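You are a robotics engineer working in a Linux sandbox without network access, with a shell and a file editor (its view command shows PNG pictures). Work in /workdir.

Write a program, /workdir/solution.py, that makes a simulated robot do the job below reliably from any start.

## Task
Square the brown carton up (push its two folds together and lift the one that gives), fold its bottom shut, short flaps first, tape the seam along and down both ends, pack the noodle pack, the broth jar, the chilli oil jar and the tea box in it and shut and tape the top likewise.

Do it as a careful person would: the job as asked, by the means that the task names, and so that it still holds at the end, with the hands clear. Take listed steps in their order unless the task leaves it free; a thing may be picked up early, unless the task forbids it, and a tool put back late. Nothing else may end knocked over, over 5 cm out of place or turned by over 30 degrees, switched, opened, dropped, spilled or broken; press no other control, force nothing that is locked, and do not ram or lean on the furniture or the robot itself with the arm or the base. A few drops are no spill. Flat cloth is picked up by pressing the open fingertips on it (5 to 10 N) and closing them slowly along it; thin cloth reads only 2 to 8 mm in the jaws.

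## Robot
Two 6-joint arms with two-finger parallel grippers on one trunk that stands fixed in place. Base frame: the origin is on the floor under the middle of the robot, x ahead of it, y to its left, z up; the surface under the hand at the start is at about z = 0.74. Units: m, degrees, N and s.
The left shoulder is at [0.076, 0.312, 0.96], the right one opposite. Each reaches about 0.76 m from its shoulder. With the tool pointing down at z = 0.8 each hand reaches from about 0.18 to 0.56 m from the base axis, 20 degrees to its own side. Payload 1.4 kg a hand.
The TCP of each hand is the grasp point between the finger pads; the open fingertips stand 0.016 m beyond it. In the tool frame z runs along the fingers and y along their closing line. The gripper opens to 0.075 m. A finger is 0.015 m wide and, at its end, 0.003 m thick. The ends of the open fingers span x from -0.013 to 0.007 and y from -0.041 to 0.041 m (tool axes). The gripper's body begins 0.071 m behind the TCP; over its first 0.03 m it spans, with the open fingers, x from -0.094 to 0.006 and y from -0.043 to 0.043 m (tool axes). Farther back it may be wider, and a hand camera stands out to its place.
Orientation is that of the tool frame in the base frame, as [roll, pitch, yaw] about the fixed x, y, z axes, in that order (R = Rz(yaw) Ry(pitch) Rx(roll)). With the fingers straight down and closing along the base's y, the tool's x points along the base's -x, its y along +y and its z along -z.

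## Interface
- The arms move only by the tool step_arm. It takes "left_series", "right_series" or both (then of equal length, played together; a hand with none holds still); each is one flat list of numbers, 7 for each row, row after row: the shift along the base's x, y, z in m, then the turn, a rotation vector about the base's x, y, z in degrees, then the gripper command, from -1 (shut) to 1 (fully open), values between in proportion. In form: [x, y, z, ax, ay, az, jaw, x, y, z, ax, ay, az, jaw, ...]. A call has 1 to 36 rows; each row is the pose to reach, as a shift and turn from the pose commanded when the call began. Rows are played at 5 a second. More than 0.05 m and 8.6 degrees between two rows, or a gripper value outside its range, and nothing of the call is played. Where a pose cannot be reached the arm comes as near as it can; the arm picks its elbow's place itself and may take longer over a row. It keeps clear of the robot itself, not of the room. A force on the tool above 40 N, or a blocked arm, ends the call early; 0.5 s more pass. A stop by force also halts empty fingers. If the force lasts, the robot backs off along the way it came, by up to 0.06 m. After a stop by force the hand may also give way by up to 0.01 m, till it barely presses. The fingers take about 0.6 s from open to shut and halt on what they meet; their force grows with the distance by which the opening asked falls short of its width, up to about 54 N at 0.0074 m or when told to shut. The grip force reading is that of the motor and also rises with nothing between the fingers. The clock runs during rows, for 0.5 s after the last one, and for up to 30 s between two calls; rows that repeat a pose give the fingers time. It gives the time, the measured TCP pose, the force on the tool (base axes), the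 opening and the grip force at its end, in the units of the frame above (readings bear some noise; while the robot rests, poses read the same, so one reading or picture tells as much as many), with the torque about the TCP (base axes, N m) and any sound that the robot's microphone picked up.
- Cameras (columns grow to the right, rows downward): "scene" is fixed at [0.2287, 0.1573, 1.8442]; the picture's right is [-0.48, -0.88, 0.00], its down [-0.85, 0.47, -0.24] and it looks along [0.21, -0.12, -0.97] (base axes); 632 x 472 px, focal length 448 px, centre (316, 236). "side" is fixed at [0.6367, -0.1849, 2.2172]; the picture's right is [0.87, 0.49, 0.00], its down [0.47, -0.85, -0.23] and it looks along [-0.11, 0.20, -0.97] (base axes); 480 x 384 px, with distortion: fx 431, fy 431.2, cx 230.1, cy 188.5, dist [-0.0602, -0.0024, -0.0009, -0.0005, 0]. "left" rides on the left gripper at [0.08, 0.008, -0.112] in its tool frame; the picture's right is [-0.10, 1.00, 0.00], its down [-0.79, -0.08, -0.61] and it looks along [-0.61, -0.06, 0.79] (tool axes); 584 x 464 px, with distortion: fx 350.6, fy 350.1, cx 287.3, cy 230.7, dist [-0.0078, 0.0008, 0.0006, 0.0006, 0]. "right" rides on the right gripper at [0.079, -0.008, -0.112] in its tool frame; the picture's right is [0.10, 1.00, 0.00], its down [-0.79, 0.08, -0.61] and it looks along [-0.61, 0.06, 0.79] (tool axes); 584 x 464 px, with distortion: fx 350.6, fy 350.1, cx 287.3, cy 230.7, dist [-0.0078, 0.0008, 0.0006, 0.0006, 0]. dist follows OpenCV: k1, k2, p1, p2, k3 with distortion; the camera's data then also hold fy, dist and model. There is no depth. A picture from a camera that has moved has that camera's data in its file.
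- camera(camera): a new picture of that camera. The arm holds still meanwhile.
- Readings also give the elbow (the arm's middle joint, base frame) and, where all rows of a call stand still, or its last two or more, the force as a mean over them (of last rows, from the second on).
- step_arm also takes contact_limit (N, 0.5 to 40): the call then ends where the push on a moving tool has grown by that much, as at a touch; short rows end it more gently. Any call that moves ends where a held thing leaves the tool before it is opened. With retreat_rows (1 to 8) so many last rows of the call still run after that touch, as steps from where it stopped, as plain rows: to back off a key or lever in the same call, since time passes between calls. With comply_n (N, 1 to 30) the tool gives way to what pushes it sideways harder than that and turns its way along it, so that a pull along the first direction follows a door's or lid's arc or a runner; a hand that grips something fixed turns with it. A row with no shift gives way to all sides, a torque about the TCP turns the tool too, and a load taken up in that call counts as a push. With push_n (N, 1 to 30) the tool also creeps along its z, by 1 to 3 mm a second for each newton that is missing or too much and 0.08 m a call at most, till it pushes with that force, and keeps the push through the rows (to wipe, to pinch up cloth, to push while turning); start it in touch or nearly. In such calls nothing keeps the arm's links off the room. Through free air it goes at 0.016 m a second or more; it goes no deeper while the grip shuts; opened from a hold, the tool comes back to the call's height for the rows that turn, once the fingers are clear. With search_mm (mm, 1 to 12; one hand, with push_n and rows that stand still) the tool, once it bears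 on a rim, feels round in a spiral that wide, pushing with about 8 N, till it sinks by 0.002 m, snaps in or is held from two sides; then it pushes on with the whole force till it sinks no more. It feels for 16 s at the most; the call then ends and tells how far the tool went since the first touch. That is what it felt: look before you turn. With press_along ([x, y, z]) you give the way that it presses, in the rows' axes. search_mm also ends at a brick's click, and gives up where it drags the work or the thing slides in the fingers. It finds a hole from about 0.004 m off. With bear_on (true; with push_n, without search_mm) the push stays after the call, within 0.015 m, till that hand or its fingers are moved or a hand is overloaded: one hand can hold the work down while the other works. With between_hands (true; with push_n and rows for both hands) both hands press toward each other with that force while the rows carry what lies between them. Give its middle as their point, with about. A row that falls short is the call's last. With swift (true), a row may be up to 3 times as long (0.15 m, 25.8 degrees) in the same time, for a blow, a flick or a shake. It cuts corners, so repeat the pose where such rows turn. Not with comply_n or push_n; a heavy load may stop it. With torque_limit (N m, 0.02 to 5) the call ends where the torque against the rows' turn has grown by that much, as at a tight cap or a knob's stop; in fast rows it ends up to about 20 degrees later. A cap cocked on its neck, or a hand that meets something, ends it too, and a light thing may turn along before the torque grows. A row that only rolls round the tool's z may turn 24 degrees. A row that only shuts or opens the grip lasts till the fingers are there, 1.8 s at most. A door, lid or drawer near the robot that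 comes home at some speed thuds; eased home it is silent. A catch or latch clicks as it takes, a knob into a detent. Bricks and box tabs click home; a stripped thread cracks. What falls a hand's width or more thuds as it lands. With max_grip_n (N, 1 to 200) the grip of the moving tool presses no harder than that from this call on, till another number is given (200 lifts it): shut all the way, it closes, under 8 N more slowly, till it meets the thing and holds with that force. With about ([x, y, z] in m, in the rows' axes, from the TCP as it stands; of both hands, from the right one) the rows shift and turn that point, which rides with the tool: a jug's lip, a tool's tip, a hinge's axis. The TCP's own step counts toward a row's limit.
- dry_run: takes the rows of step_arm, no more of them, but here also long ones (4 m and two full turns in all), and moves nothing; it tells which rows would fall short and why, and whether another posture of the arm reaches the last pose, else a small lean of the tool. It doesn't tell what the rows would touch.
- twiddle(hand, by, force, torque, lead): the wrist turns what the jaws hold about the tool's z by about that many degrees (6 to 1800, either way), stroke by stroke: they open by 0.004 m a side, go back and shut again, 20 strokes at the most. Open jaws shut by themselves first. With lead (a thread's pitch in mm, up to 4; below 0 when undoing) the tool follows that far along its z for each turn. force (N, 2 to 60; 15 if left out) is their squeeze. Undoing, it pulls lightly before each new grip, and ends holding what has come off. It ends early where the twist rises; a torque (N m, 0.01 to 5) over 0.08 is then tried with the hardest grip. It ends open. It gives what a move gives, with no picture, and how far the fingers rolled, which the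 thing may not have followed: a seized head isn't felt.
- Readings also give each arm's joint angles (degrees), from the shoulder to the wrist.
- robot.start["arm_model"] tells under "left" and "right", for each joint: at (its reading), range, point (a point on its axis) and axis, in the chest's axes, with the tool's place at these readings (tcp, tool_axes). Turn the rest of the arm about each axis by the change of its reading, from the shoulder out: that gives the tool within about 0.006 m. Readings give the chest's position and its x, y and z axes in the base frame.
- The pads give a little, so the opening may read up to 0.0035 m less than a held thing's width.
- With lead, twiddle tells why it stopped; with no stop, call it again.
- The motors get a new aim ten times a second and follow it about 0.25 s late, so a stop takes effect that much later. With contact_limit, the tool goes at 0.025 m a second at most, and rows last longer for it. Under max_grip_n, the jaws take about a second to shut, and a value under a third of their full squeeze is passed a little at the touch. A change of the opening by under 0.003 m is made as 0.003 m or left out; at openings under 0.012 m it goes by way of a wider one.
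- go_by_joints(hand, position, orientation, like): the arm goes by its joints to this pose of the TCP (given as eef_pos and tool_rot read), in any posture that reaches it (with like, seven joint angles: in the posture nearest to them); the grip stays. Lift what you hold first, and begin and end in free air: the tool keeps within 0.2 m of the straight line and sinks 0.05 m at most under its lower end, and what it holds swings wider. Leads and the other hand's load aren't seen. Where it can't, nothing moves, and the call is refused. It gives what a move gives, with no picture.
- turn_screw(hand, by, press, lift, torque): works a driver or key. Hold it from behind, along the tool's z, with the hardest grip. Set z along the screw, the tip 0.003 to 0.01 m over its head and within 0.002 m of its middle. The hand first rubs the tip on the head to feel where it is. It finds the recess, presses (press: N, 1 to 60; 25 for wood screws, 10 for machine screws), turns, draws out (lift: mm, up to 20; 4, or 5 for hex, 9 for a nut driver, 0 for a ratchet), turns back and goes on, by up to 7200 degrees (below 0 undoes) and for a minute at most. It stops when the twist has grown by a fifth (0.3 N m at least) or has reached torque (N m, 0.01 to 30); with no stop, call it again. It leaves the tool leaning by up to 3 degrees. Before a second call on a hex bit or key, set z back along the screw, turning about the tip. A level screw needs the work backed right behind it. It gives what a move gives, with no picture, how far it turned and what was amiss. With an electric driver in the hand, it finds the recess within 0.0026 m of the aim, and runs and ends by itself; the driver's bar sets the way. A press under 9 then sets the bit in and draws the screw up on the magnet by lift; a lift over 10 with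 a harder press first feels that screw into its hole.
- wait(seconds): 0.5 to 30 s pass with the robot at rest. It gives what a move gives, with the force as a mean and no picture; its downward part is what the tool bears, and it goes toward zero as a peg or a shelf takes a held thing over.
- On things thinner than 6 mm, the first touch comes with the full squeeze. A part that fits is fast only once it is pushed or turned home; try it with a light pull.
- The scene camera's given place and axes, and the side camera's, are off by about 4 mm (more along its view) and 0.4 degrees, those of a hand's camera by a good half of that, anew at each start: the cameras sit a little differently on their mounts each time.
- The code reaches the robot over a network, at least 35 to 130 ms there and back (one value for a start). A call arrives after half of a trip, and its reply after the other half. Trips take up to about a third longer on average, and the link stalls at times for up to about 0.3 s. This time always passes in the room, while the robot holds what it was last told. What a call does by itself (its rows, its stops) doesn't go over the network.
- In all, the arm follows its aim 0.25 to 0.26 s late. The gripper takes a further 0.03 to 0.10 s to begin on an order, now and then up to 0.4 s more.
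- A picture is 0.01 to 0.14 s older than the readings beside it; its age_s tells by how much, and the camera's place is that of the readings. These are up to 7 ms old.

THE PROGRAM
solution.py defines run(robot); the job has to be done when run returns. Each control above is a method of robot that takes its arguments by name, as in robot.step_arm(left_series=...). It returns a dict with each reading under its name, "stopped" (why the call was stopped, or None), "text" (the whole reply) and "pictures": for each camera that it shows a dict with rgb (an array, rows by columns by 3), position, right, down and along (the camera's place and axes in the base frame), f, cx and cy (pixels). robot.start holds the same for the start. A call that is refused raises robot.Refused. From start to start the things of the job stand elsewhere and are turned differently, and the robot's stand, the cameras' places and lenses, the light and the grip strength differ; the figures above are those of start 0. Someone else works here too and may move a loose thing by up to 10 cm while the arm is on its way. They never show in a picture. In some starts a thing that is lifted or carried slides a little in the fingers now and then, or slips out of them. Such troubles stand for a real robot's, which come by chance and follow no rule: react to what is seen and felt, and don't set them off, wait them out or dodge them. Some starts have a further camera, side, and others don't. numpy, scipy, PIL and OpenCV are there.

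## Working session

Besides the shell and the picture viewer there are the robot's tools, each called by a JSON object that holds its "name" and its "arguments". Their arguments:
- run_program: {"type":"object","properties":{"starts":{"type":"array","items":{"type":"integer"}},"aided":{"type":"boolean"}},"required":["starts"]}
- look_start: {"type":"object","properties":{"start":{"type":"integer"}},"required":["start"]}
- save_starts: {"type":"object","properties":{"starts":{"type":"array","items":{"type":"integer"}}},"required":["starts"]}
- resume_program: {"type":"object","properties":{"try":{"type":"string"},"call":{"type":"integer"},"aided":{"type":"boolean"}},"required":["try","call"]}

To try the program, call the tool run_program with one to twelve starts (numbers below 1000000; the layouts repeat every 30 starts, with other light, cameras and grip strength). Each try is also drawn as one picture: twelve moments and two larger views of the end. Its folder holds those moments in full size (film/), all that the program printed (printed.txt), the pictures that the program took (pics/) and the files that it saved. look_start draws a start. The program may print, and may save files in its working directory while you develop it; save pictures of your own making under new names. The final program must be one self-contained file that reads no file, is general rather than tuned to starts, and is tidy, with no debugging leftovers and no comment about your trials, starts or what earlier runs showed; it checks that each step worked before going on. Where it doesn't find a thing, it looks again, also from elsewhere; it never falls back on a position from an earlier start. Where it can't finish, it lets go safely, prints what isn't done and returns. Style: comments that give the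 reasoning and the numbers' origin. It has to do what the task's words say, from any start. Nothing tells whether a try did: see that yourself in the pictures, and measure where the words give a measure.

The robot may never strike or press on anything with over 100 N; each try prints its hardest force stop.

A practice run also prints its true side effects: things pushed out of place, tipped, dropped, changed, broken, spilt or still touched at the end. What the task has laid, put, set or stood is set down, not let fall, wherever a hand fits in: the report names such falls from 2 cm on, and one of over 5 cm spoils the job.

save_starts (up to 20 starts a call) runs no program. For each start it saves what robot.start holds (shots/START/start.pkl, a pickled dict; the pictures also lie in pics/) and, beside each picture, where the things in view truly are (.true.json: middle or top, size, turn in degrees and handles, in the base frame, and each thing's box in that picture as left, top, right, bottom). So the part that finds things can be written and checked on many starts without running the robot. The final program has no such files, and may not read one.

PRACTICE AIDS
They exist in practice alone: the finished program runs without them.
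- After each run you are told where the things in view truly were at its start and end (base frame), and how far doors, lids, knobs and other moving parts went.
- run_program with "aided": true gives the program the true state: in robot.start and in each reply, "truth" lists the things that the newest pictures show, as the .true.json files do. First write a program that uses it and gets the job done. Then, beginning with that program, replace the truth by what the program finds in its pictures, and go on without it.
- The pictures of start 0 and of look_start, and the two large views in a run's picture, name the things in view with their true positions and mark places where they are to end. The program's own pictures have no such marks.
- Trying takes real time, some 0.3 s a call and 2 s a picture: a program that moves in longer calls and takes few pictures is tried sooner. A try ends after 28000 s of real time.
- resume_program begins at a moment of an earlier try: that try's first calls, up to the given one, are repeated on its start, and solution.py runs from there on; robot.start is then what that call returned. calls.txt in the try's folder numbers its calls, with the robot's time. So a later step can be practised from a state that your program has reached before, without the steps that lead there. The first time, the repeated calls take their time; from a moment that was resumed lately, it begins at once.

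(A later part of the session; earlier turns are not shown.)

{"name": "run_program", "arguments": {"starts": [0,1,3,5,14,28], "aided": true}}

```text
start 0: the program ran to its end; ended at 261 s after 122 calls; force stops 0; side effects: none; picture: runs/061_start0/film.png
truly, at the start (base frame, m): brown carton middle [0.494, 0.032, 0.742], turned -79.0 degrees; noodle pack middle [0.526, 0.315, 0.761], turned 98.0 degrees; brown carton inside top [0.455, 0.024, 0.813], turned -79.0 degrees; broth jar middle [0.611, -0.252, 0.773], turned -84.0 degrees; chilli oil jar middle [0.682, -0.185, 0.769], turned -12.0 degrees; tea box middle [0.739, 0.296, 0.77], turned -172.0 degrees; red tape gun middle [0.588, -0.437, 0.769], turned -8.0 degrees; brown carton right bottom flap middle [0.453, -0.16, 0.744], turned to -0.0 degrees (shut 90.0, open 0.0); brown carton back bottom flap middle [0.441, -0.121, 0.751], turned to 0.0 degrees (shut 90.0, open 0.0)
truly, at the end (base frame, m): brown carton middle [0.419, 0.047, 0.742], turned -85.0 degrees; noodle pack middle [0.297, 0.447, 0.761], turned -90.0 degrees; brown carton inside top [0.379, 0.043, 0.813], turned -85.0 degrees; broth jar middle [0.447, -0.342, 0.773], turned -171.0 degrees; chilli oil jar middle [0.294, -0.462, 0.769], turned -145.0 degrees; tea box middle [0.739, 0.296, 0.77], turned -172.0 degrees; brown carton back bottom flap middle [0.35, -0.1, 0.75], turned to 0.5 degrees (shut 90.0, open 0.0); brown carton back wall middle [0.431, -0.093, 0.751], turned to 178.0 degrees (shut 90.0, open 0.0); brown carton back top flap middle [0.512, -0.085, 0.751], turned to 0.0 degrees (shut 90.0, open 0.0); brown carton left bottom flap middle [0.338, 0.079, 0.748], turned to 0.0 degrees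 (shut 90.0, open 0.0); brown carton left wall middle [0.415, 0.087, 0.748], turned to 2.0 degrees (shut 90.0, open 0.0); brown carton front bottom flap middle [0.338, 0.039, 0.742], turned to 0.0 degrees (shut 90.0, open 0.0); brown carton left top flap middle [0.492, 0.094, 0.748], turned to 0.0 degrees (shut 90.0, open 0.0); brown carton front top flap middle [0.5, 0.054, 0.742], turned to 0.0 degrees (shut 90.0, open 0.0)
truly, parts that move: brown carton right bottom flap turns from 90 (shut) to 0 (open) degrees: -0 at the start, -0.1 to -0 on the way, -0.1 at the end; brown carton back bottom flap turns from 90 (shut) to 0 (open) degrees: 0 at the start, 0 to 0.6 on the way, 0.5 at the end; brown carton left bottom flap turns from 90 (shut) to 0 (open) degrees: 0 at the start, 0 to 0 on the way, 0 at the end; brown carton front bottom flap turns from 90 (shut) to 0 (open) degrees: 0 at the start, 0 to 0 on the way, 0 at the end; brown carton left wall turns from 90 (shut) to 0 (open) degrees: 2 at the start, 2 to 2 on the way, 2 at the end; brown carton left top flap turns from 90 (shut) to 0 (open) degrees: 0 at the start, 0 to 0 on the way, 0 at the end; brown carton front top flap turns from 90 (shut) to 0 (open) degrees: 0 at the start, 0 to 0 on the way, 0 at the end; brown carton back wall turns from 90 (shut) to 0 (open) degrees: 178 at the start, 178 to 178 on the way, 178 at the end
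== clear call 80 t=173 cpu=20
 car [-2  3]0 tap [-2  5]-1 noo [ 3 13]-0 bro [165  85] chi [6 2] tea [-1 11]-4
(122)   File "solution.py", line 2061, in watch
    f=_w(sc,**k); note(cstate(),f'sup {f.support:.2f} n{f.count} d{np.round(f.doubt[:4],1)}'); return f
  File "solution.py", line 1672, in watch
    return scene.locate(scene.carton, spread, hands)
           ~~~~~~~~~~~~^^^^^^^^^^^^^^^^^^^^^^^^^^^^^
  File "solution.py", line 1295, in locate
    raise Lost(f'the {thing.name} is not to be seen')
<run_path>.Lost: the carton is not to be seen

start 1: the program ran to its end; ended at 406 s after 207 calls; force stops 0; side effects: none; picture: runs/061_start1/film.png
truly, at the start (base frame, m): brown carton middle [0.444, 0.194, 0.742], turned 22.0 degrees; noodle pack middle [0.727, 0.392, 0.761], turned 137.0 degrees; brown carton inside top [0.459, 0.157, 0.813], turned 22.0 degrees; broth jar middle [0.602, -0.006, 0.773], turned -91.0 degrees; chilli oil jar middle [0.483, -0.045, 0.769], turned -54.0 degrees; tea box middle [0.422, 0.391, 0.77], turned 138.0 degrees; brown carton left top flap middle [0.378, 0.25, 0.748], turned to 0.0 degrees (shut 90.0, open 0.0); brown carton front top flap middle [0.413, 0.269, 0.742], turned to 0.0 degrees (shut 90.0, open 0.0); brown carton left wall middle [0.407, 0.179, 0.748], turned to 2.0 degrees (shut 90.0, open 0.0); red tape gun middle [0.438, -0.26, 0.769], turned 15.0 degrees; brown carton left bottom flap middle [0.436, 0.107, 0.748], turned to 0.0 degrees (shut 90.0, open 0.0); brown carton front bottom flap middle [0.475, 0.118, 0.742], turned to 0.0 degrees (shut 90.0, open 0.0); brown carton back top flap middle [0.543, 0.322, 0.751], turned to 0.0 degrees (shut 90.0, open 0.0); brown carton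 back wall middle [0.574, 0.246, 0.751], turned to 178.0 degrees (shut 90.0, open 0.0); brown carton back bottom flap middle [0.604, 0.171, 0.751], turned to 0.0 degrees (shut 90.0, open 0.0); brown carton right bottom flap middle [0.64, 0.19, 0.744], turned to -0.0 degrees (shut 90.0, open 0.0)
truly, at the end (base frame, m): brown carton middle [0.461, -0.009, 0.861], turned -5.0 degrees; noodle pack middle [0.727, 0.392, 0.761], turned 137.0 degrees; brown carton inside top [0.464, 0.031, 0.79], turned -5.0 degrees; broth jar middle [0.631, -0.434, 0.773], turned -131.0 degrees; chilli oil jar middle [0.591, -0.336, 0.769], turned -75.0 degrees; tea box middle [0.291, 0.456, 0.77], turned 180.0 degrees; brown carton front top flap middle [0.454, -0.09, 0.861], turned to -1.0 degrees (shut 90.0, open 0.0); brown carton front bottom flap middle [0.467, 0.072, 0.863], turned to -1.1 degrees (shut 90.0, open 0.0); brown carton left top flap middle [0.384, -0.08, 0.8], turned to 1.2 degrees (shut 90.0, open 0.0); brown carton left bottom flap middle [0.396, 0.075, 0.802], turned to 1.2 degrees (shut 90.0, open 0.0); brown carton left wall middle [0.389, -0.002, 0.801], turned to 55.2 degrees (shut 90.0, open 0.0); brown carton right top flap middle [0.606, -0.097, 0.802], turned to -0.8 degrees (shut 90.0, open 0.0); brown carton right wall middle [0.612, -0.02, 0.803], turned to 55.2 degrees (shut 90.0, open 0.0); brown carton back wall middle [0.54, -0.014, 0.742], turned to 124.8 degrees (shut 90.0, open 0.0); brown carton back bottom flap middle [0.547, 0.067, 0.742], turned to -1.5 degrees (shut 90.0, open 0.0); red tape gun middle [0.416, -0.433, 0.769], turned 0.0 degrees
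truly, parts that move: brown carton left top flap turns from 90 (shut) to 0 (open) degrees: 0 at the start, 0 to 3.8 on the way, 1.2 at the end; brown carton front top flap turns from 90 (shut) to 0 (open) degrees: 0 at the start, -8.1 to 1.4 on the way, -1 at the end; brown carton left wall turns from 90 (shut) to 0 (open) degrees: 2 at the start, 2 to 135 on the way, 55.2 at the end; brown carton left bottom flap turns from 90 (shut) to 0 (open) degrees: 0 at the start, 0 to 7.2 on the way, 1.2 at the end; brown carton front bottom flap turns from 90 (shut) to 0 (open) degrees: 0 at the start, -6.6 to 0.1 on the way, -1.1 at the end; brown carton back top flap turns from 90 (shut) to 0 (open) degrees: 0 at the start, -0.9 to 2.9 on the way, 1.3 at the end; brown carton back wall turns from 90 (shut) to 0 (open) degrees: 178 at the start, 45 to 178 on the way, 124.8 at the end; brown carton back bottom flap turns from 90 (shut) to 0 (open) degrees: 0 at the start, -16.2 to 0.6 on the way, -1.5 at the end
== clear call 116 t=222 cpu=25
 car [ 2 -1]0 tap [ 4 -7]0 noo [5 1]0 bro [ 9 -6] tea [9 4]0 chi [ 9 -4]
== square call 162 t=318 cpu=27
== stood call 170 t=343 cpu=27
(189) bottom up [352, 5, -90, 84, -2, 3, 1, 1, 0, 0, 0, 0] shear 24 in [0.331, 0.073, 0.896] -28.0 bb=-5 bt=3 fb=-7 ft=-8 lb=7 rb=7
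(207)   File "solution.py", line 2061, in watch
    f=_w(sc,**k); note(cstate(),f'sup {f.support:.2f} n{f.count} d{np.round(f.doubt[:4],1)}'); return f
  File "solution.py", line 1672, in watch
    return scene.locate(scene.carton, spread, hands)
           ~~~~~~~~~~~~^^^^^^^^^^^^^^^^^^^^^^^^^^^^^
  File "solution.py", line 1295, in locate
    raise Lost(f'the {thing.name} is not to be seen')
<run_path>.Lost: the carton is not to be seen

start 3: the program ran to its end; ended at 368 s after 156 calls; force stops 0; side effects: none; picture: runs/061_start3/film.png
truly, at the start (base frame, m): brown carton middle [0.527, 0.05, 0.742], turned -95.0 degrees; noodle pack middle [0.467, 0.253, 0.761], turned -17.0 degrees; brown carton inside top [0.488, 0.054, 0.813], turned -95.0 degrees; broth jar middle [0.461, -0.228, 0.773], turned 58.0 degrees; chilli oil jar middle [0.689, -0.001, 0.769], turned 162.0 degrees; tea box middle [0.668, 0.295, 0.77], turned -159.0 degrees; brown carton back bottom flap middle [0.435, -0.083, 0.751], turned to 0.0 degrees (shut 90.0, open 0.0); brown carton back wall middle [0.516, -0.089, 0.751], turned to 178.0 degrees (shut 90.0, open 0.0); brown carton front bottom flap middle [0.446, 0.057, 0.742], turned to 0.0 degrees (shut 90.0, open 0.0); brown carton left bottom flap middle [0.453, 0.097, 0.748], turned to 0.0 degrees (shut 90.0, open 0.0); brown carton back top flap middle [0.597, -0.095, 0.751], turned to 0.0 degrees (shut 90.0, open 0.0); brown carton left wall middle [0.53, 0.09, 0.748], turned to 2.0 degrees (shut 90.0, open 0.0); brown carton front top flap middle [0.608, 0.044, 0.742], turned to 0.0 degrees (shut 90.0, open 0.0); brown carton left top flap middle [0.607, 0.084, 0.748], turned to 0.0 degrees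 (shut 90.0, open 0.0)
truly, at the end (base frame, m): brown carton middle [0.517, -0.18, 0.856], turned 16.0 degrees; noodle pack middle [0.3, 0.451, 0.761], turned 90.0 degrees; brown carton inside top [0.497, -0.111, 0.896], turned 16.0 degrees; broth jar middle [0.3, -0.453, 0.773], turned 128.0 degrees; chilli oil jar middle [0.689, -0.001, 0.769], turned 162.0 degrees; tea box middle [0.668, 0.295, 0.77], turned -159.0 degrees; brown carton front bottom flap middle [0.509, -0.153, 0.925], turned to 50.8 degrees (shut 90.0, open 0.0); brown carton left bottom flap middle [0.425, -0.132, 0.893], turned to 98.7 degrees (shut 90.0, open 0.0); brown carton back bottom flap middle [0.484, -0.054, 0.935], turned to 22.1 degrees (shut 90.0, open 0.0); brown carton back wall middle [0.48, -0.041, 0.856], turned to 91.3 degrees (shut 90.0, open 0.0); brown carton right bottom flap middle [0.572, -0.089, 0.893], turned to 99.1 degrees (shut 90.0, open 0.0); brown carton back top flap middle [0.48, -0.04, 0.775], turned to -1.5 degrees (shut 90.0, open 0.0); brown carton left wall middle [0.391, -0.141, 0.856], turned to 88.7 degrees (shut 90.0, open 0.0); brown carton front top flap middle [0.517, -0.179, 0.775], turned to 1.2 degrees (shut 90.0, open 0.0); brown carton left top flap middle [0.392, -0.14, 0.779], turned to 1.3 degrees (shut 90.0, open 0.0); red tape gun middle [0.65, -0.363, 0.769], turned 0.0 degrees
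truly, parts that move: brown carton back bottom flap turns from 90 (shut) to 0 (open) degrees: 0 at the start, -16.2 to 46.1 on the way, 22.1 at the end; brown carton back wall turns from 90 (shut) to 0 (open) degrees: 178 at the start, 45 to 178 on the way, 91.3 at the end; brown carton front bottom flap turns from 90 (shut) to 0 (open) degrees: 0 at the start, -2.3 to 90.8 on the way, 50.8 at the end; brown carton left bottom flap turns from 90 (shut) to 0 (open) degrees: 0 at the start, 0 to 162.9 on the way, 98.7 at the end; brown carton back top flap turns from 90 (shut) to 0 (open) degrees: 0 at the start, -4.5 to 0.9 on the way, -1.5 at the end; brown carton left wall turns from 90 (shut) to 0 (open) degrees: 2 at the start, 2 to 135 on the way, 88.7 at the end; brown carton front top flap turns from 90 (shut) to 0 (open) degrees: 0 at the start, 0 to 13.4 on the way, 1.2 at the end; brown carton left top flap turns from 90 (shut) to 0 (open) degrees: 0 at the start, 0 to 1.4 on the way, 1.3 at the end
== clear call 72 t=173 cpu=19
 car [-3 -1]1 tap [-3  2]-1 noo [0 9]0 bro [ 0 -7] chi [-5 -1] tea [-6 -1]2
== square call 98 t=238 cpu=20
== stood call 105 t=264 cpu=20
(129) bottom up [351, -1, -96, 96, 1, 2, -2, 0, 0, 0, 0, 0] shear 92 in [0.353, -0.004, 0.896] -99.0 bb=-3 lb=163 rb=164
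== shorts call 139 t=339 cpu=22
(154) bottom up [484, -39, -33, 90, 1, 99, -2, 92, 0, 0, 0, 0] shear 87 in [0.509, -0.061, 0.896] 5.0 bb=35 bt=-4 fb=91 ft=8 lb=99 rb=99
(156) hold |l [0.405 0.021 0.856] e[-37  33 -46] F[ 3.7 -2.9 -7. ] |r [ 0.492 -0.148  0.941] e[ 1  0 -5] F[-0.3 -0.1  1.6]
(156) bottom up [484, -39, -33, 90, 90, 90, 90, 90, 0, 0, 0, 0] shear 89 in [0.497, -0.111, 0.896] 16.0 bb=22 fb=51 lb=99 rb=99
== hold call 156 t=368 cpu=22
slack 132l:-1

start 5: the program ran to its end; ended at 124 s after 61 calls; force stops 0; side effects: kit gun is still touched; picture: runs/061_start5/film.png
truly, at the start (base frame, m): brown carton middle [0.54, 0.168, 0.742], turned -99.0 degrees; noodle pack middle [0.491, 0.386, 0.761], turned 1.0 degrees; brown carton inside top [0.501, 0.174, 0.813], turned -99.0 degrees; broth jar middle [0.595, -0.118, 0.773], turned -20.0 degrees; chilli oil jar middle [0.684, -0.182, 0.769], turned 87.0 degrees; tea box middle [0.641, 0.407, 0.77], turned -4.0 degrees; brown carton left bottom flap middle [0.47, 0.22, 0.748], turned to 0.0 degrees (shut 90.0, open 0.0); brown carton front bottom flap middle [0.46, 0.181, 0.742], turned to 0.0 degrees (shut 90.0, open 0.0); brown carton left wall middle [0.546, 0.208, 0.748], turned to 2.0 degrees (shut 90.0, open 0.0); brown carton back bottom flap middle [0.438, 0.043, 0.751], turned to 0.0 degrees (shut 90.0, open 0.0); brown carton left top flap middle [0.623, 0.196, 0.748], turned to 0.0 degrees (shut 90.0, open 0.0); brown carton front top flap middle [0.62, 0.156, 0.742], turned to 0.0 degrees (shut 90.0, open 0.0); brown carton right bottom flap middle [0.436, 0.002, 0.744], turned to -0.0 degrees (shut 90.0, open 0.0); brown carton back wall middle [0.519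, 0.03, 0.751], turned to 178.0 degrees (shut 90.0, open 0.0); brown carton right wall middle [0.512, -0.01, 0.744], turned to 2.0 degrees (shut 90.0, open 0.0)
truly, at the end (base frame, m): brown carton middle [0.54, 0.168, 0.742], turned -99.0 degrees; noodle pack middle [0.491, 0.386, 0.761], turned 1.0 degrees; brown carton inside top [0.501, 0.174, 0.813], turned -99.0 degrees; broth jar middle [0.595, -0.118, 0.773], turned -20.0 degrees; chilli oil jar middle [0.684, -0.182, 0.769], turned 87.0 degrees; tea box middle [0.641, 0.407, 0.77], turned -4.0 degrees; red tape gun middle [0.411, -0.453, 0.782], turned -3.0 degrees; brown carton left bottom flap middle [0.47, 0.22, 0.748], turned to 0.0 degrees (shut 90.0, open 0.0); brown carton front bottom flap middle [0.46, 0.181, 0.742], turned to 0.0 degrees (shut 90.0, open 0.0); brown carton left wall middle [0.546, 0.208, 0.748], turned to 2.0 degrees (shut 90.0, open 0.0)
truly, parts that move: brown carton left bottom flap turns from 90 (shut) to 0 (open) degrees: 0 at the start, 0 to 0 on the way, 0 at the end; brown carton front bottom flap turns from 90 (shut) to 0 (open) degrees: 0 at the start, 0 to 0 on the way, 0 at the end; brown carton left wall turns from 90 (shut) to 0 (open) degrees: 2 at the start, 2 to 2 on the way, 2 at the end; brown carton back bottom flap turns from 90 (shut) to 0 (open) degrees: 0 at the start, 0 to 0 on the way, 0 at the end; brown carton left top flap turns from 90 (shut) to 0 (open) degrees: 0 at the start, 0 to 0 on the way, 0 at the end; brown carton front top flap turns from 90 (shut) to 0 (open) degrees: 0 at the start, 0 to 0 on the way, 0 at the end; brown carton right bottom flap turns from 90 (shut) to 0 (open) degrees: -0 at the start, -0 to -0 on the way, -0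 at the end; brown carton back wall turns from 90 (shut) to 0 (open) degrees: 178 at the start, 178 to 178 on the way, 178 at the end
  (60) STOP stopped in row 9 (right hand): the arm was blocked; the commanded pose is now the measured one
  (61) STOP stopped in row 2 (right hand): the arm was blocked; the commanded pose is now the measured one
(61)   File "solution.py", line 1540, in put_down
    scene.reach({hand: (p + 0.03 * Z, R)}, back=back)
    ~~~~~~~~~~~^^^^^^^^^^^^^^^^^^^^^^^^^^^^^^^^^^^^^^
  File "solution.py", line 1215, in reach
    self.travel({h: h.joints(*pose) for h, pose in poses.items()}, **options)
    ~~~~~~~~~~~^^^^^^^^^^^^^^^^^^^^^^^^^^^^^^^^^^^^^^^^^^^^^^^^^^^^^^^^^^^^^^
  File "solution.py", line 1211, in travel
    raise Stuck('something is in the way of an arm')
<run_path>.Stuck: something is in the way of an arm

start 14: the program ran to its end; ended at 693 s after 419 calls; force stops 0; side effects: none; picture: runs/061_start14/film.png
truly, at the start (base frame, m): noodle pack middle [0.52, 0.389, 0.761], turned -94.0 degrees; brown carton inside top [0.544, 0.147, 0.813], turned 155.0 degrees; broth jar middle [0.472, -0.12, 0.773], turned 109.0 degrees; chilli oil jar middle [0.657, -0.098, 0.769], turned -44.0 degrees; tea box middle [0.62, 0.395, 0.77], turned 103.0 degrees; brown carton right bottom flap middle [0.396, 0.256, 0.744], turned to -0.0 degrees (shut 90.0, open 0.0); brown carton back bottom flap middle [0.434, 0.243, 0.751], turned to 0.0 degrees (shut 90.0, open 0.0); brown carton right wall middle [0.363, 0.186, 0.744], turned to 2.0 degrees (shut 90.0, open 0.0); brown carton back wall middle [0.4, 0.169, 0.751], turned to 178.0 degrees (shut 90.0, open 0.0)
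truly, at the end (base frame, m): brown carton middle [0.414, 0.041, 0.742], turned -102.0 degrees; noodle pack middle [0.294, 0.448, 0.761], turned -90.0 degrees; brown carton inside top [0.375, 0.049, 0.813], turned -102.0 degrees; broth jar middle [0.292, -0.459, 0.773], turned -151.0 degrees; chilli oil jar middle [0.355, -0.401, 0.769], turned -144.0 degrees; tea box middle [0.62, 0.395, 0.77], turned 103.0 degrees; brown carton left wall middle [0.423, 0.081, 0.758], turned to 10.0 degrees (shut 90.0, open 0.0); brown carton left bottom flap middle [0.348, 0.098, 0.758], turned to 0.4 degrees (shut 90.0, open 0.0); brown carton left top flap middle [0.499, 0.064, 0.758], turned to -0.1 degrees (shut 90.0, open 0.0); brown carton front bottom flap middle [0.335, 0.058, 0.742], turned to 0.0 degrees (shut 90.0, open 0.0); brown carton right wall middle [0.375, -0.135, 0.754], turned to 10.0 degrees (shut 90.0, open 0.0); brown carton right bottom flap middle [0.3, -0.118, 0.754], turned to -0.2 degrees (shut 90.0, open 0.0); brown carton front top flap middle [0.494, 0.023, 0.742], turned to 0.5 degrees (shut 90.0, open 0.0); brown carton back wall middle [0.384, -0.094, 0.77], turned to 170.0 degrees (shut 90.0, open 0.0); brown carton back bottom flap middle [0.305, -0.076, 0.77], turned to 0.5 degrees (shut 90.0, open 0.0); brown carton right top flap middle [0.451, -0.151, 0.754], turned to -0.2 degrees (shut 90.0, open 0.0)
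truly, parts that move: brown carton right bottom flap turns from 90 (shut) to 0 (open) degrees: -0 at the start, -0.3 to -0 on the way, -0.2 at the end; brown carton back bottom flap turns from 90 (shut) to 0 (open) degrees: 0 at the start, 0 to 0.6 on the way, 0.5 at the end; brown carton right wall turns from 90 (shut) to 0 (open) degrees: 2 at the start, 2 to 41.3 on the way, 10 at the end; brown carton back wall turns from 90 (shut) to 0 (open) degrees: 178 at the start, 138.7 to 178 on the way, 170 at the end; brown carton back top flap turns from 90 (shut) to 0 (open) degrees: 0 at the start, 0 to 0.7 on the way, 0.5 at the end; brown carton front bottom flap turns from 90 (shut) to 0 (open) degrees: 0 at the start, -0.1 to 0.5 on the way, 0 at the end; brown carton left bottom flap turns from 90 (shut) to 0 (open) degrees: 0 at the start, 0 to 0.6 on the way, 0.4 at the end; brown carton left wall turns from 90 (shut) to 0 (open) degrees: 2 at the start, 2 to 41.3 on the way, 10 at the end
== clear call 85 t=172 cpu=20
 car [4 0]1 tap [1 3]2 noo [ 6 12]-0 bro [ 8 -1] chi [5 1] tea [5 1]5
  (94) left hand out of reach, : row 13 (row 13: the arm would meet the other arm; short by 0.009 m and 2.0 degrees)
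(419)   File "solution.py", line 2047, in run
    try: main(sc, extra)
         ~~~~^^^^^^^^^^^
  File "solution.py", line 2067, in main
    if sc.carton.state[SHEAR]<20: square_up(sc); checkpoint('square')
                                  ~~~~~~~~~^^^^
  File "solution.py", line 1758, in square_up
    raise Stuck('the carton does not open out')
<run_path>.Stuck: the carton does not open out

start 28: the program ran to its end; ended at 282 s after 164 calls; force stops 0; side effects: none; picture: runs/061_start28/film.png
truly, at the start (base frame, m): noodle pack middle [0.497, 0.446, 0.761], turned 63.0 degrees; brown carton inside top [0.484, 0.146, 0.813], turned 165.0 degrees; broth jar middle [0.688, -0.145, 0.773], turned -163.0 degrees; chilli oil jar middle [0.721, -0.06, 0.769], turned 75.0 degrees; tea box middle [0.615, 0.413, 0.77], turned -171.0 degrees; red tape gun middle [0.529, -0.328, 0.769], turned 28.0 degrees; brown carton right bottom flap middle [0.321, 0.23, 0.744], turned to -0.0 degrees (shut 90.0, open 0.0); brown carton back bottom flap middle [0.361, 0.223, 0.751], turned to 0.0 degrees (shut 90.0, open 0.0); brown carton back wall middle [0.339, 0.145, 0.751], turned to 178.0 degrees (shut 90.0, open 0.0)
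truly, at the end (base frame, m): brown carton middle [0.422, 0.049, 0.742], turned -98.0 degrees; noodle pack middle [0.497, 0.446, 0.761], turned 63.0 degrees; brown carton inside top [0.382, 0.055, 0.813], turned -98.0 degrees; broth jar middle [0.596, -0.336, 0.773], turned 167.0 degrees; chilli oil jar middle [0.721, -0.06, 0.769], turned 75.0 degrees; tea box middle [0.615, 0.413, 0.77], turned -171.0 degrees; brown carton left bottom flap middle [0.35, 0.1, 0.748], turned to 0.4 degrees (shut 90.0, open 0.0); brown carton right bottom flap middle [0.32, -0.119, 0.744], turned to -0.1 degrees (shut 90.0, open 0.0); brown carton front bottom flap middle [0.341, 0.06, 0.742], turned to 0.0 degrees (shut 90.0, open 0.0); brown carton left wall middle [0.427, 0.089, 0.748], turned to 2.0 degrees (shut 90.0, open 0.0); brown carton right wall middle [0.397, -0.129, 0.744], turned to 2.0 degrees (shut 90.0, open 0.0); brown carton back bottom flap middle [0.322, -0.078, 0.75], turned to 0.5 degrees (shut 90.0, open 0.0); brown carton back wall middle [0.403, -0.089, 0.751], turned to 178.0 degrees (shut 90.0, open 0.0); brown carton right top flap middle [0.474, -0.14, 0.744], turned to -0.0 degrees (shut 90.0, open 0.0); brown carton left top flap middle [0.504, 0.078, 0.748], turned to 0.0 degrees (shut 90.0, open 0.0); brown carton back top flap middle [0.483, -0.1, 0.75], turned to 0.5 degrees (shut 90.0, open 0.0)
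truly, parts that move: brown carton right bottom flap turns from 90 (shut) to 0 (open) degrees: -0 at the start, -0.1 to -0 on the way, -0.1 at the end; brown carton back bottom flap turns from 90 (shut) to 0 (open) degrees: 0 at the start, 0 to 0.6 on the way, 0.5 at the end; brown carton back wall turns from 90 (shut) to 0 (open) degrees: 178 at the start, 178 to 178 on the way, 178 at the end; brown carton front bottom flap turns from 90 (shut) to 0 (open) degrees: 0 at the start, -0.1 to 0.1 on the way, 0 at the end; brown carton left bottom flap turns from 90 (shut) to 0 (open) degrees: 0 at the start, 0 to 0.6 on the way, 0.4 at the end; brown carton back top flap turns from 90 (shut) to 0 (open) degrees: 0 at the start, 0 to 0.7 on the way, 0.5 at the end; brown carton left wall turns from 90 (shut) to 0 (open) degrees: 2 at the start, 2 to 2 on the way, 2 at the end; brown carton front top flap turns from 90 (shut) to 0 (open) degrees: 0 at the start, 0 to 0 on the way, 0 at the end
== clear call 73 t=152 cpu=18
 car [0 0]-0 tap [ 0 -1]1 noo [0 1]-1 bro [ 4 -4] chi [ 2 -1] tea [5 2]2
  (81) left hand out of reach, : row 8 (row 8: the arm would meet the other arm; short by 0.003 m and 1.0 degrees)
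(164)   File "solution.py", line 2067, in main
    if sc.carton.state[SHEAR]<20: square_up(sc); checkpoint('square')
                                  ~~~~~~~~~^^^^
  File "solution.py", line 1752, in square_up
    drag(scene)
    ~~~~^^^^^^^
  File "solution.py", line 1704, in drag
    raise Stuck('the flat carton cannot be brought to the middle')
<run_path>.Stuck: the flat carton cannot be brought to the middle
```

```bash
cd /workdir && for s in 0 1 14 28; do echo == $s; cut -c1-170 runs/061_start$s/notes.txt | head -30; done; cat dev/lib.py
```

```text
== 0
(82) lying [504, -34, -79, 2, 0, 0, 0, 0, 0, 0, 0, 0] shear 2 in [0.455, 0.024, 0.813] -79.0  sup 1.00 n504 d[1.1 1.  0.1 0. ]
(89) lying [422, -3, -87, 2, 0, 0, 0, 0, 0, 0, 0, 0] shear 2 in [0.382, 0.064, 0.814] -87.0  sup 0.99 n283 d[0.8 0.8 0.1 0. ]
== 1
(118) lying [512, 218, 22, 2, 0, 0, 0, 0, 0, 0, 0, 0] shear 2 in [0.459, 0.157, 0.813] 22.0  sup 1.00 n543 d[0.9 0.9 0.1 0. ]
(127) lying [420, -8, 11, 2, 0, 0, 0, 0, 0, 0, 0, 0] shear 2 in [0.356, -0.057, 0.814] 11.0  sup 0.98 n281 d[0.8 0.7 0.1 0. ]
(135) lying [421, -3, -45, 2, 0, 0, 0, 0, 0, 0, 0, 0] shear 2 in [0.339, 0.02, 0.814] -45.0  sup 0.78 n302 d[0.7 0.7 0.1 0. ]
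(144) lying [430, -16, -92, 2, 0, 0, 0, 0, 0, 0, 0, 0] shear 2 in [0.39, 0.058, 0.814] -92.0  sup 0.95 n311 d[0.7 0.7 0.1 0. ]
(162) lying [432, 45, -93, 90, 0, 0, 0, 0, 0, 0, 0, 0] shear 88 in [0.39, 0.052, 0.813] -93.0  sup 0.97 n365 d[0.9 0.9 0.2 0.3]
(170) bottom up [352, 5, -90, 84, -2, 3, 1, 1, 0, 0, 0, 0] shear 83 in [0.349, 0.016, 0.896] -90.0 bb=-3 sup 0.94 n444 d[0.9 1.  0.2 0.4]
17:3/3 35:2/1 47:1/1 55:2/5 63:1/9 72:1/14 80:2/18 84:3/18 87:4/18 88:5/18 88:7/17 88:9/18 88:11/18 89:12/17
== 14
(87) lying [467, 142, -204, 2, 0, 0, 0, 0, 0, 0, 0, 0] shear 2 in [0.544, 0.147, 0.813] 155.0  sup 1.00 n420 d[0.8 0.7 0.1 0. ]
(97) lying [420, 9, -196, 2, 0, 0, 0, 0, 0, 0, 0, 0] shear 2 in [0.495, 0.024, 0.813] 164.0  sup 0.76 n191 d[0.4 0.4 0.1 0. ]
(107) lying [409, -13, -152, 2, 0, 0, 0, 0, 0, 0, 0, 0] shear 2 in [0.449, 0.054, 0.813] -152.0  sup 0.87 n242 d[0.9 0.7 0.1 0. ]
(116) lying [399, 17, -97, 2, 0, 0, 0, 0, 0, 0, 0, 0] shear 2 in [0.365, 0.09, 0.814] -97.0  sup 1.00 n281 d[0.6 0.5 0.1 0. ]
(125) lying [406, 13, -93, 2, 0, 0, 0, 0, 0, 0, 0, 0] shear 2 in [0.368, 0.084, 0.814] -94.0  sup 0.91 n202 d[0.7 0.6 0.1 0. ]
(140) lying [402, -11, -99, 2, 0, 0, 0, 0, 0, 0, 0, 0] shear 2 in [0.369, 0.062, 0.814] -98.0  sup 0.97 n318 d[0.7 0.5 0.1 0. ]
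(149) lying [398, -8, -98, 2, 0, 0, 0, 0, 0, 0, 0, 0] shear 2 in [0.366, 0.065, 0.814] -98.0  sup 0.98 n201 d[0.6 0.6 0.1 0. ]
(158) lying [404, -4, -95, 2, 0, 0, 0, 0, 0, 0, 0, 0] shear 2 in [0.369, 0.068, 0.814] -95.0  sup 0.92 n197 d[0.6 0.6 0.1 0. ]
(173) lying [400, -25, -97, 2, 0, 0, 0, 0, 0, 0, 0, 0] shear 8 in [0.362, 0.046, 0.813] -99.0  sup 0.62 n203 d[0.8 1.  0.1 0. ]
(182) lying [390, -25, -99, 2, 0, 0, 0, 0, 0, 0, 0, 0] shear 4 in [0.358, 0.048, 0.814] -99.0  sup 0.92 n173 d[0.8 0.8 0.1 0. ]
(191) lying [401, -12, -95, 2, 0, 0, 0, 0, 0, 0, 0, 0] shear 3 in [0.364, 0.059, 0.814] -95.0  sup 0.91 n192 d[0.7 0.7 0.1 0. ]
(200) lying [397, -8, -95, 2, 0, 0, 0, 0, 0, 0, 0, 0] shear 3 in [0.361, 0.063, 0.814] -95.0  sup 0.91 n192 d[0.7 0.7 0.1 0. ]
(209) lying [395, -5, -95, 2, 0, 0, 0, 0, 0, 0, 0, 0] shear 3 in [0.359, 0.065, 0.814] -95.0  sup 0.98 n205 d[0.7 0.7 0.1 0. ]
(217) lying [399, 1, -93, 2, 0, 0, 0, 0, 0, 0, 0, 0] shear 3 in [0.361, 0.07, 0.814] -93.0  sup 0.97 n207 d[0.7 0.6 0.1 0. ]
(226) lying [396, 4, -93, 2, 0, 0, 0, 0, 0, 0, 0, 0] shear 3 in [0.359, 0.073, 0.814] -94.0  sup 0.99 n206 d[0.7 0.6 0.1 0. ]
(235) lying [401, 7, -92, 2, 0, 0, 0, 0, 0, 0, 0, 0] shear 3 in [0.362, 0.075, 0.814] -92.0  sup 0.97 n202 d[0.7 0.7 0.1 0. ]
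(250) lying [394, -18, -101, 2, 0, 0, 0, 0, 0, 0, 0, 0] shear 10 in [0.362, 0.058, 0.813] -102.0  sup 0.54 n173 d[0.9 1.1 0.2 0. ]
(259) lying [388, -10, -99, 2, 0, 0, 0, 0, 0, 0, 0, 0] shear 4 in [0.358, 0.063, 0.813] -100.0  sup 0.91 n176 d[0.8 0.8 0.1 0. ]
(268) lying [399, 0, -96, 2, 0, 0, 0, 0, 0, 0, 0, 0] shear 3 in [0.364, 0.071, 0.814] -96.0  sup 0.92 n189 d[0.7 0.7 0.1 0. ]
(277) lying [403, 3, -94, 2, 0, 0, 0, 0, 0, 0, 0, 0] shear 3 in [0.365, 0.073, 0.814] -94.0  sup 0.99 n205 d[0.7 0.7 0.1 0. ]
(292) lying [418, -17, -99, 2, 0, 0, 0, 0, 0, 0, 0, 0] shear 8 in [0.382, 0.053, 0.813] -100.0  sup 0.56 n182 d[0.8 0.7 0.1 0. ]
(301) lying [408, -18, -96, 2, 0, 0, 0, 0, 0, 0, 0, 0] shear 4 in [0.373, 0.054, 0.814] -97.0  sup 0.92 n207 d[0.8 0.7 0.1 0. ]
(310) lying [406, -17, -96, 2, 0, 0, 0, 0, 0, 0, 0, 0] shear 3 in [0.371, 0.055, 0.814] -97.0  sup 0.92 n216 d[0.7 0.7 0.1 0. ]
(319) lying [403, -14, -96, 2, 0, 0, 0, 0, 0, 0, 0, 0] shear 3 in [0.368, 0.057, 0.814] -96.0  sup 0.91 n208 d[0.7 0.7 0.1 0. ]
(328) lying [400, -12, -96, 2, 0, 0, 0, 0, 0, 0, 0, 0] shear 3 in [0.365, 0.059, 0.814] -96.0  sup 0.93 n196 d[0.7 0.7 0.1 0. ]
(337) lying [398, -10, -96, 2, 0, 0, 0, 0, 0, 0, 0, 0] shear 3 in [0.363, 0.061, 0.814] -96.0  sup 0.93 n200 d[0.7 0.6 0.1 0. ]
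(346) lying [396, -8, -96, 2, 0, 0, 0, 0, 0, 0, 0, 0] shear 3 in [0.361, 0.063, 0.814] -96.0  sup 0.99 n207 d[0.7 0.6 0.1 0. ]
(355) lying [403, 0, -93, 2, 0, 0, 0, 0, 0, 0, 0, 0] shear 3 in [0.364, 0.069, 0.814] -93.0  sup 0.98 n208 d[0.7 0.6 0.1 0. ]
(370) lying [399, -13, -102, 2, 0, 0, 0, 0, 0, 0, 0, 0] shear 7 in [0.367, 0.057, 0.813] -103.0  sup 0.67 n221 d[0.7 0.6 0.1 0. ]
(379) lying [395, -14, -99, 2, 0, 0, 0, 0, 0, 0, 0, 0] shear 3 in [0.364, 0.059, 0.814] -99.0  sup 0.90 n156 d[0.8 0.8 0.1 0. ]
== 28
(75) lying [406, 126, -195, 2, 0, 0, 0, 0, 0, 0, 0, 0] shear 2 in [0.484, 0.146, 0.813] 165.0  sup 1.00 n406 d[1.  1.  0.2 0. ]
(84) lying [414, 22, -192, 2, 0, 0, 0, 0, 0, 0, 0, 0] shear 2 in [0.491, 0.047, 0.813] 167.0  sup 0.99 n324 d[0.5 0.6 0.1 0. ]
(94) lying [423, -20, -150, 2, 0, 0, 0, 0, 0, 0, 0, 0] shear 2 in [0.465, 0.049, 0.814] -149.0  sup 0.99 n373 d[0.7 0.6 0.1 0. ]
(103) lying [414, -7, -97, 2, 0, 0, 0, 0, 0, 0, 0, 0] shear 2 in [0.385, 0.067, 0.814] -97.0  sup 0.93 n328 d[0.7 0.5 0.1 0. ]
(112) lying [415, -8, -97, 2, 0, 0, 0, 0, 0, 0, 0, 0] shear 2 in [0.385, 0.066, 0.813] -97.0  sup 0.97 n265 d[0.7 0.7 0.1 0. ]
(121) lying [415, -9, -97, 2, 0, 0, 0, 0, 0, 0, 0, 0] shear 2 in [0.384, 0.065, 0.814] -97.0  sup 0.97 n259 d[0.7 0.7 0.1 0. ]
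(130) lying [414, -11, -97, 2, 0, 0, 0, 0, 0, 0, 0, 0] shear 2 in [0.384, 0.064, 0.813] -97.0  sup 0.98 n257 d[0.7 0.7 0.1 0. ]
(139) lying [413, -13, -97, 2, 0, 0, 0, 0, 0, 0, 0, 0] shear 2 in [0.383, 0.061, 0.813] -97.0  sup 0.98 n259 d[0.7 0.7 0.1 0. ]
(148) lying [412, -17, -97, 2, 0, 0, 0, 0, 0, 0, 0, 0] shear 2 in [0.383, 0.058, 0.814] -98.0  sup 0.98 n245 d[0.7 0.7 0.1 0. ]
(157) lying [412, -19, -97, 2, 0, 0, 0, 0, 0, 0, 0, 0] shear 2 in [0.383, 0.056, 0.814] -98.0  sup 0.99 n259 d[0.7 0.7 0.1 0. ]
import glob,pickle,json,sys,time
for _f in sorted(glob.glob('/workdir/src/[a-z]_*.py')): exec(compile(open(_f).read(),_f,'exec'))
np.set_printoptions(precision=3, suppress=True, linewidth=200)
class Fake:
    def __init__(s,start): s.start=start
def shot(s):
    d=pickle.load(open(f'/workdir/shots/{s}/start.pkl','rb')); T={}
    for f in glob.glob(f'/workdir/shots/{s}/pics/*.true.json'):
        for t in json.load(open(f))['things']: T[t['name']]=t
    return d,T
def draw(v,rgb,things=(),k=1,reach=.004):
    im=cv2.resize((255*(rgb[:,:,::-1]/255.)**.7).astype(np.uint8),None,fx=k,fy=k,interpolation=cv2.INTER_CUBIC); h=cv2.resize(v.hidden,None,fx=k,fy=k,interpolation=0)>0; im[h]=im[h]*.7+(70,0,0)
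    for t in things:
        for p in v.outline(t)[1]: cv2.circle(im,tuple(np.round((p+.5)*k-.5).astype(int).tolist()),1,(0,255,0),-1)
        for p in v.match(t,t.state,reach)[1]: im[int((p[1]+.5)*k),int((p[0]+.5)*k)]=(0,0,255)
    return im
def sheet(ims,c,name='m'):
    H=max(i.shape[0] for i in ims);W=max(i.shape[1] for i in ims)
    ims=[np.pad(i,((0,H-i.shape[0]),(0,W-i.shape[1]),(0,0))) for i in ims]
    while len(ims)%c: ims.append(ims[0]*0)
    cv2.imwrite(f'/workdir/dev/img/{name}.png',np.vstack([np.hstack(ims[i:i+c]) for i in range(0,len(ims),c)]))
_d=open('/workdir/src/dev.py').read(); exec(_d[_d.index('def freeze'):_d.index('def checkpoint')])
def logof(run): return pickle.load(open(glob.glob(f'/workdir/runs/{run}')[0]+'/log.pkl','rb'))
def ckof(run,name):
    n,b,x=pickle.load(open(f'/workdir/runs/{run}/ck_{name}.pkl','rb')); return thaw(Fake({}),b)
def replay(run,n,cal=None):
    """scene as it was when picture n was taken, the view, the rgb and the truth"""
    e=[e for k,name,a,e in logof(run) if k==n][0]; f=glob.glob(f'/workdir/runs/{run}/c{n:04d}_*.jpg')[0]; name=f.split('_')[-1][:-4]
    sc=thaw(Fake({}),e['scene']); rgb=cv2.imread(f)[:,:,::-1]
    if cal:
        for k,c in sc.cameras.items(): c.error[:]=cal.cameras[k].error; c.white=cal.cameras[k].white
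    c=sc.cameras[name]; v=View(c,sc.hands,c.joints(e['cam']) if c.hand else None).develop(rgb)
    return sc,v,rgb,{t['name']:t for t in e.get('truth',[])}
def pics(run): return [k for k,name,a,e in logof(run) if name=='camera']
def crop(v,im,t,r,K,size=230):
    r=int(v.scale(t.centre)*r); c=v.pixels(t.centre).astype(int)
    return cv2.resize(np.pad(im,((r*K,r*K),(r*K,r*K),(0,0)))[c[1]*K:(c[1]+2*r)*K,c[0]*K:(c[0]+2*r)*K],(size,size),interpolation=cv2.INTER_AREA)
```

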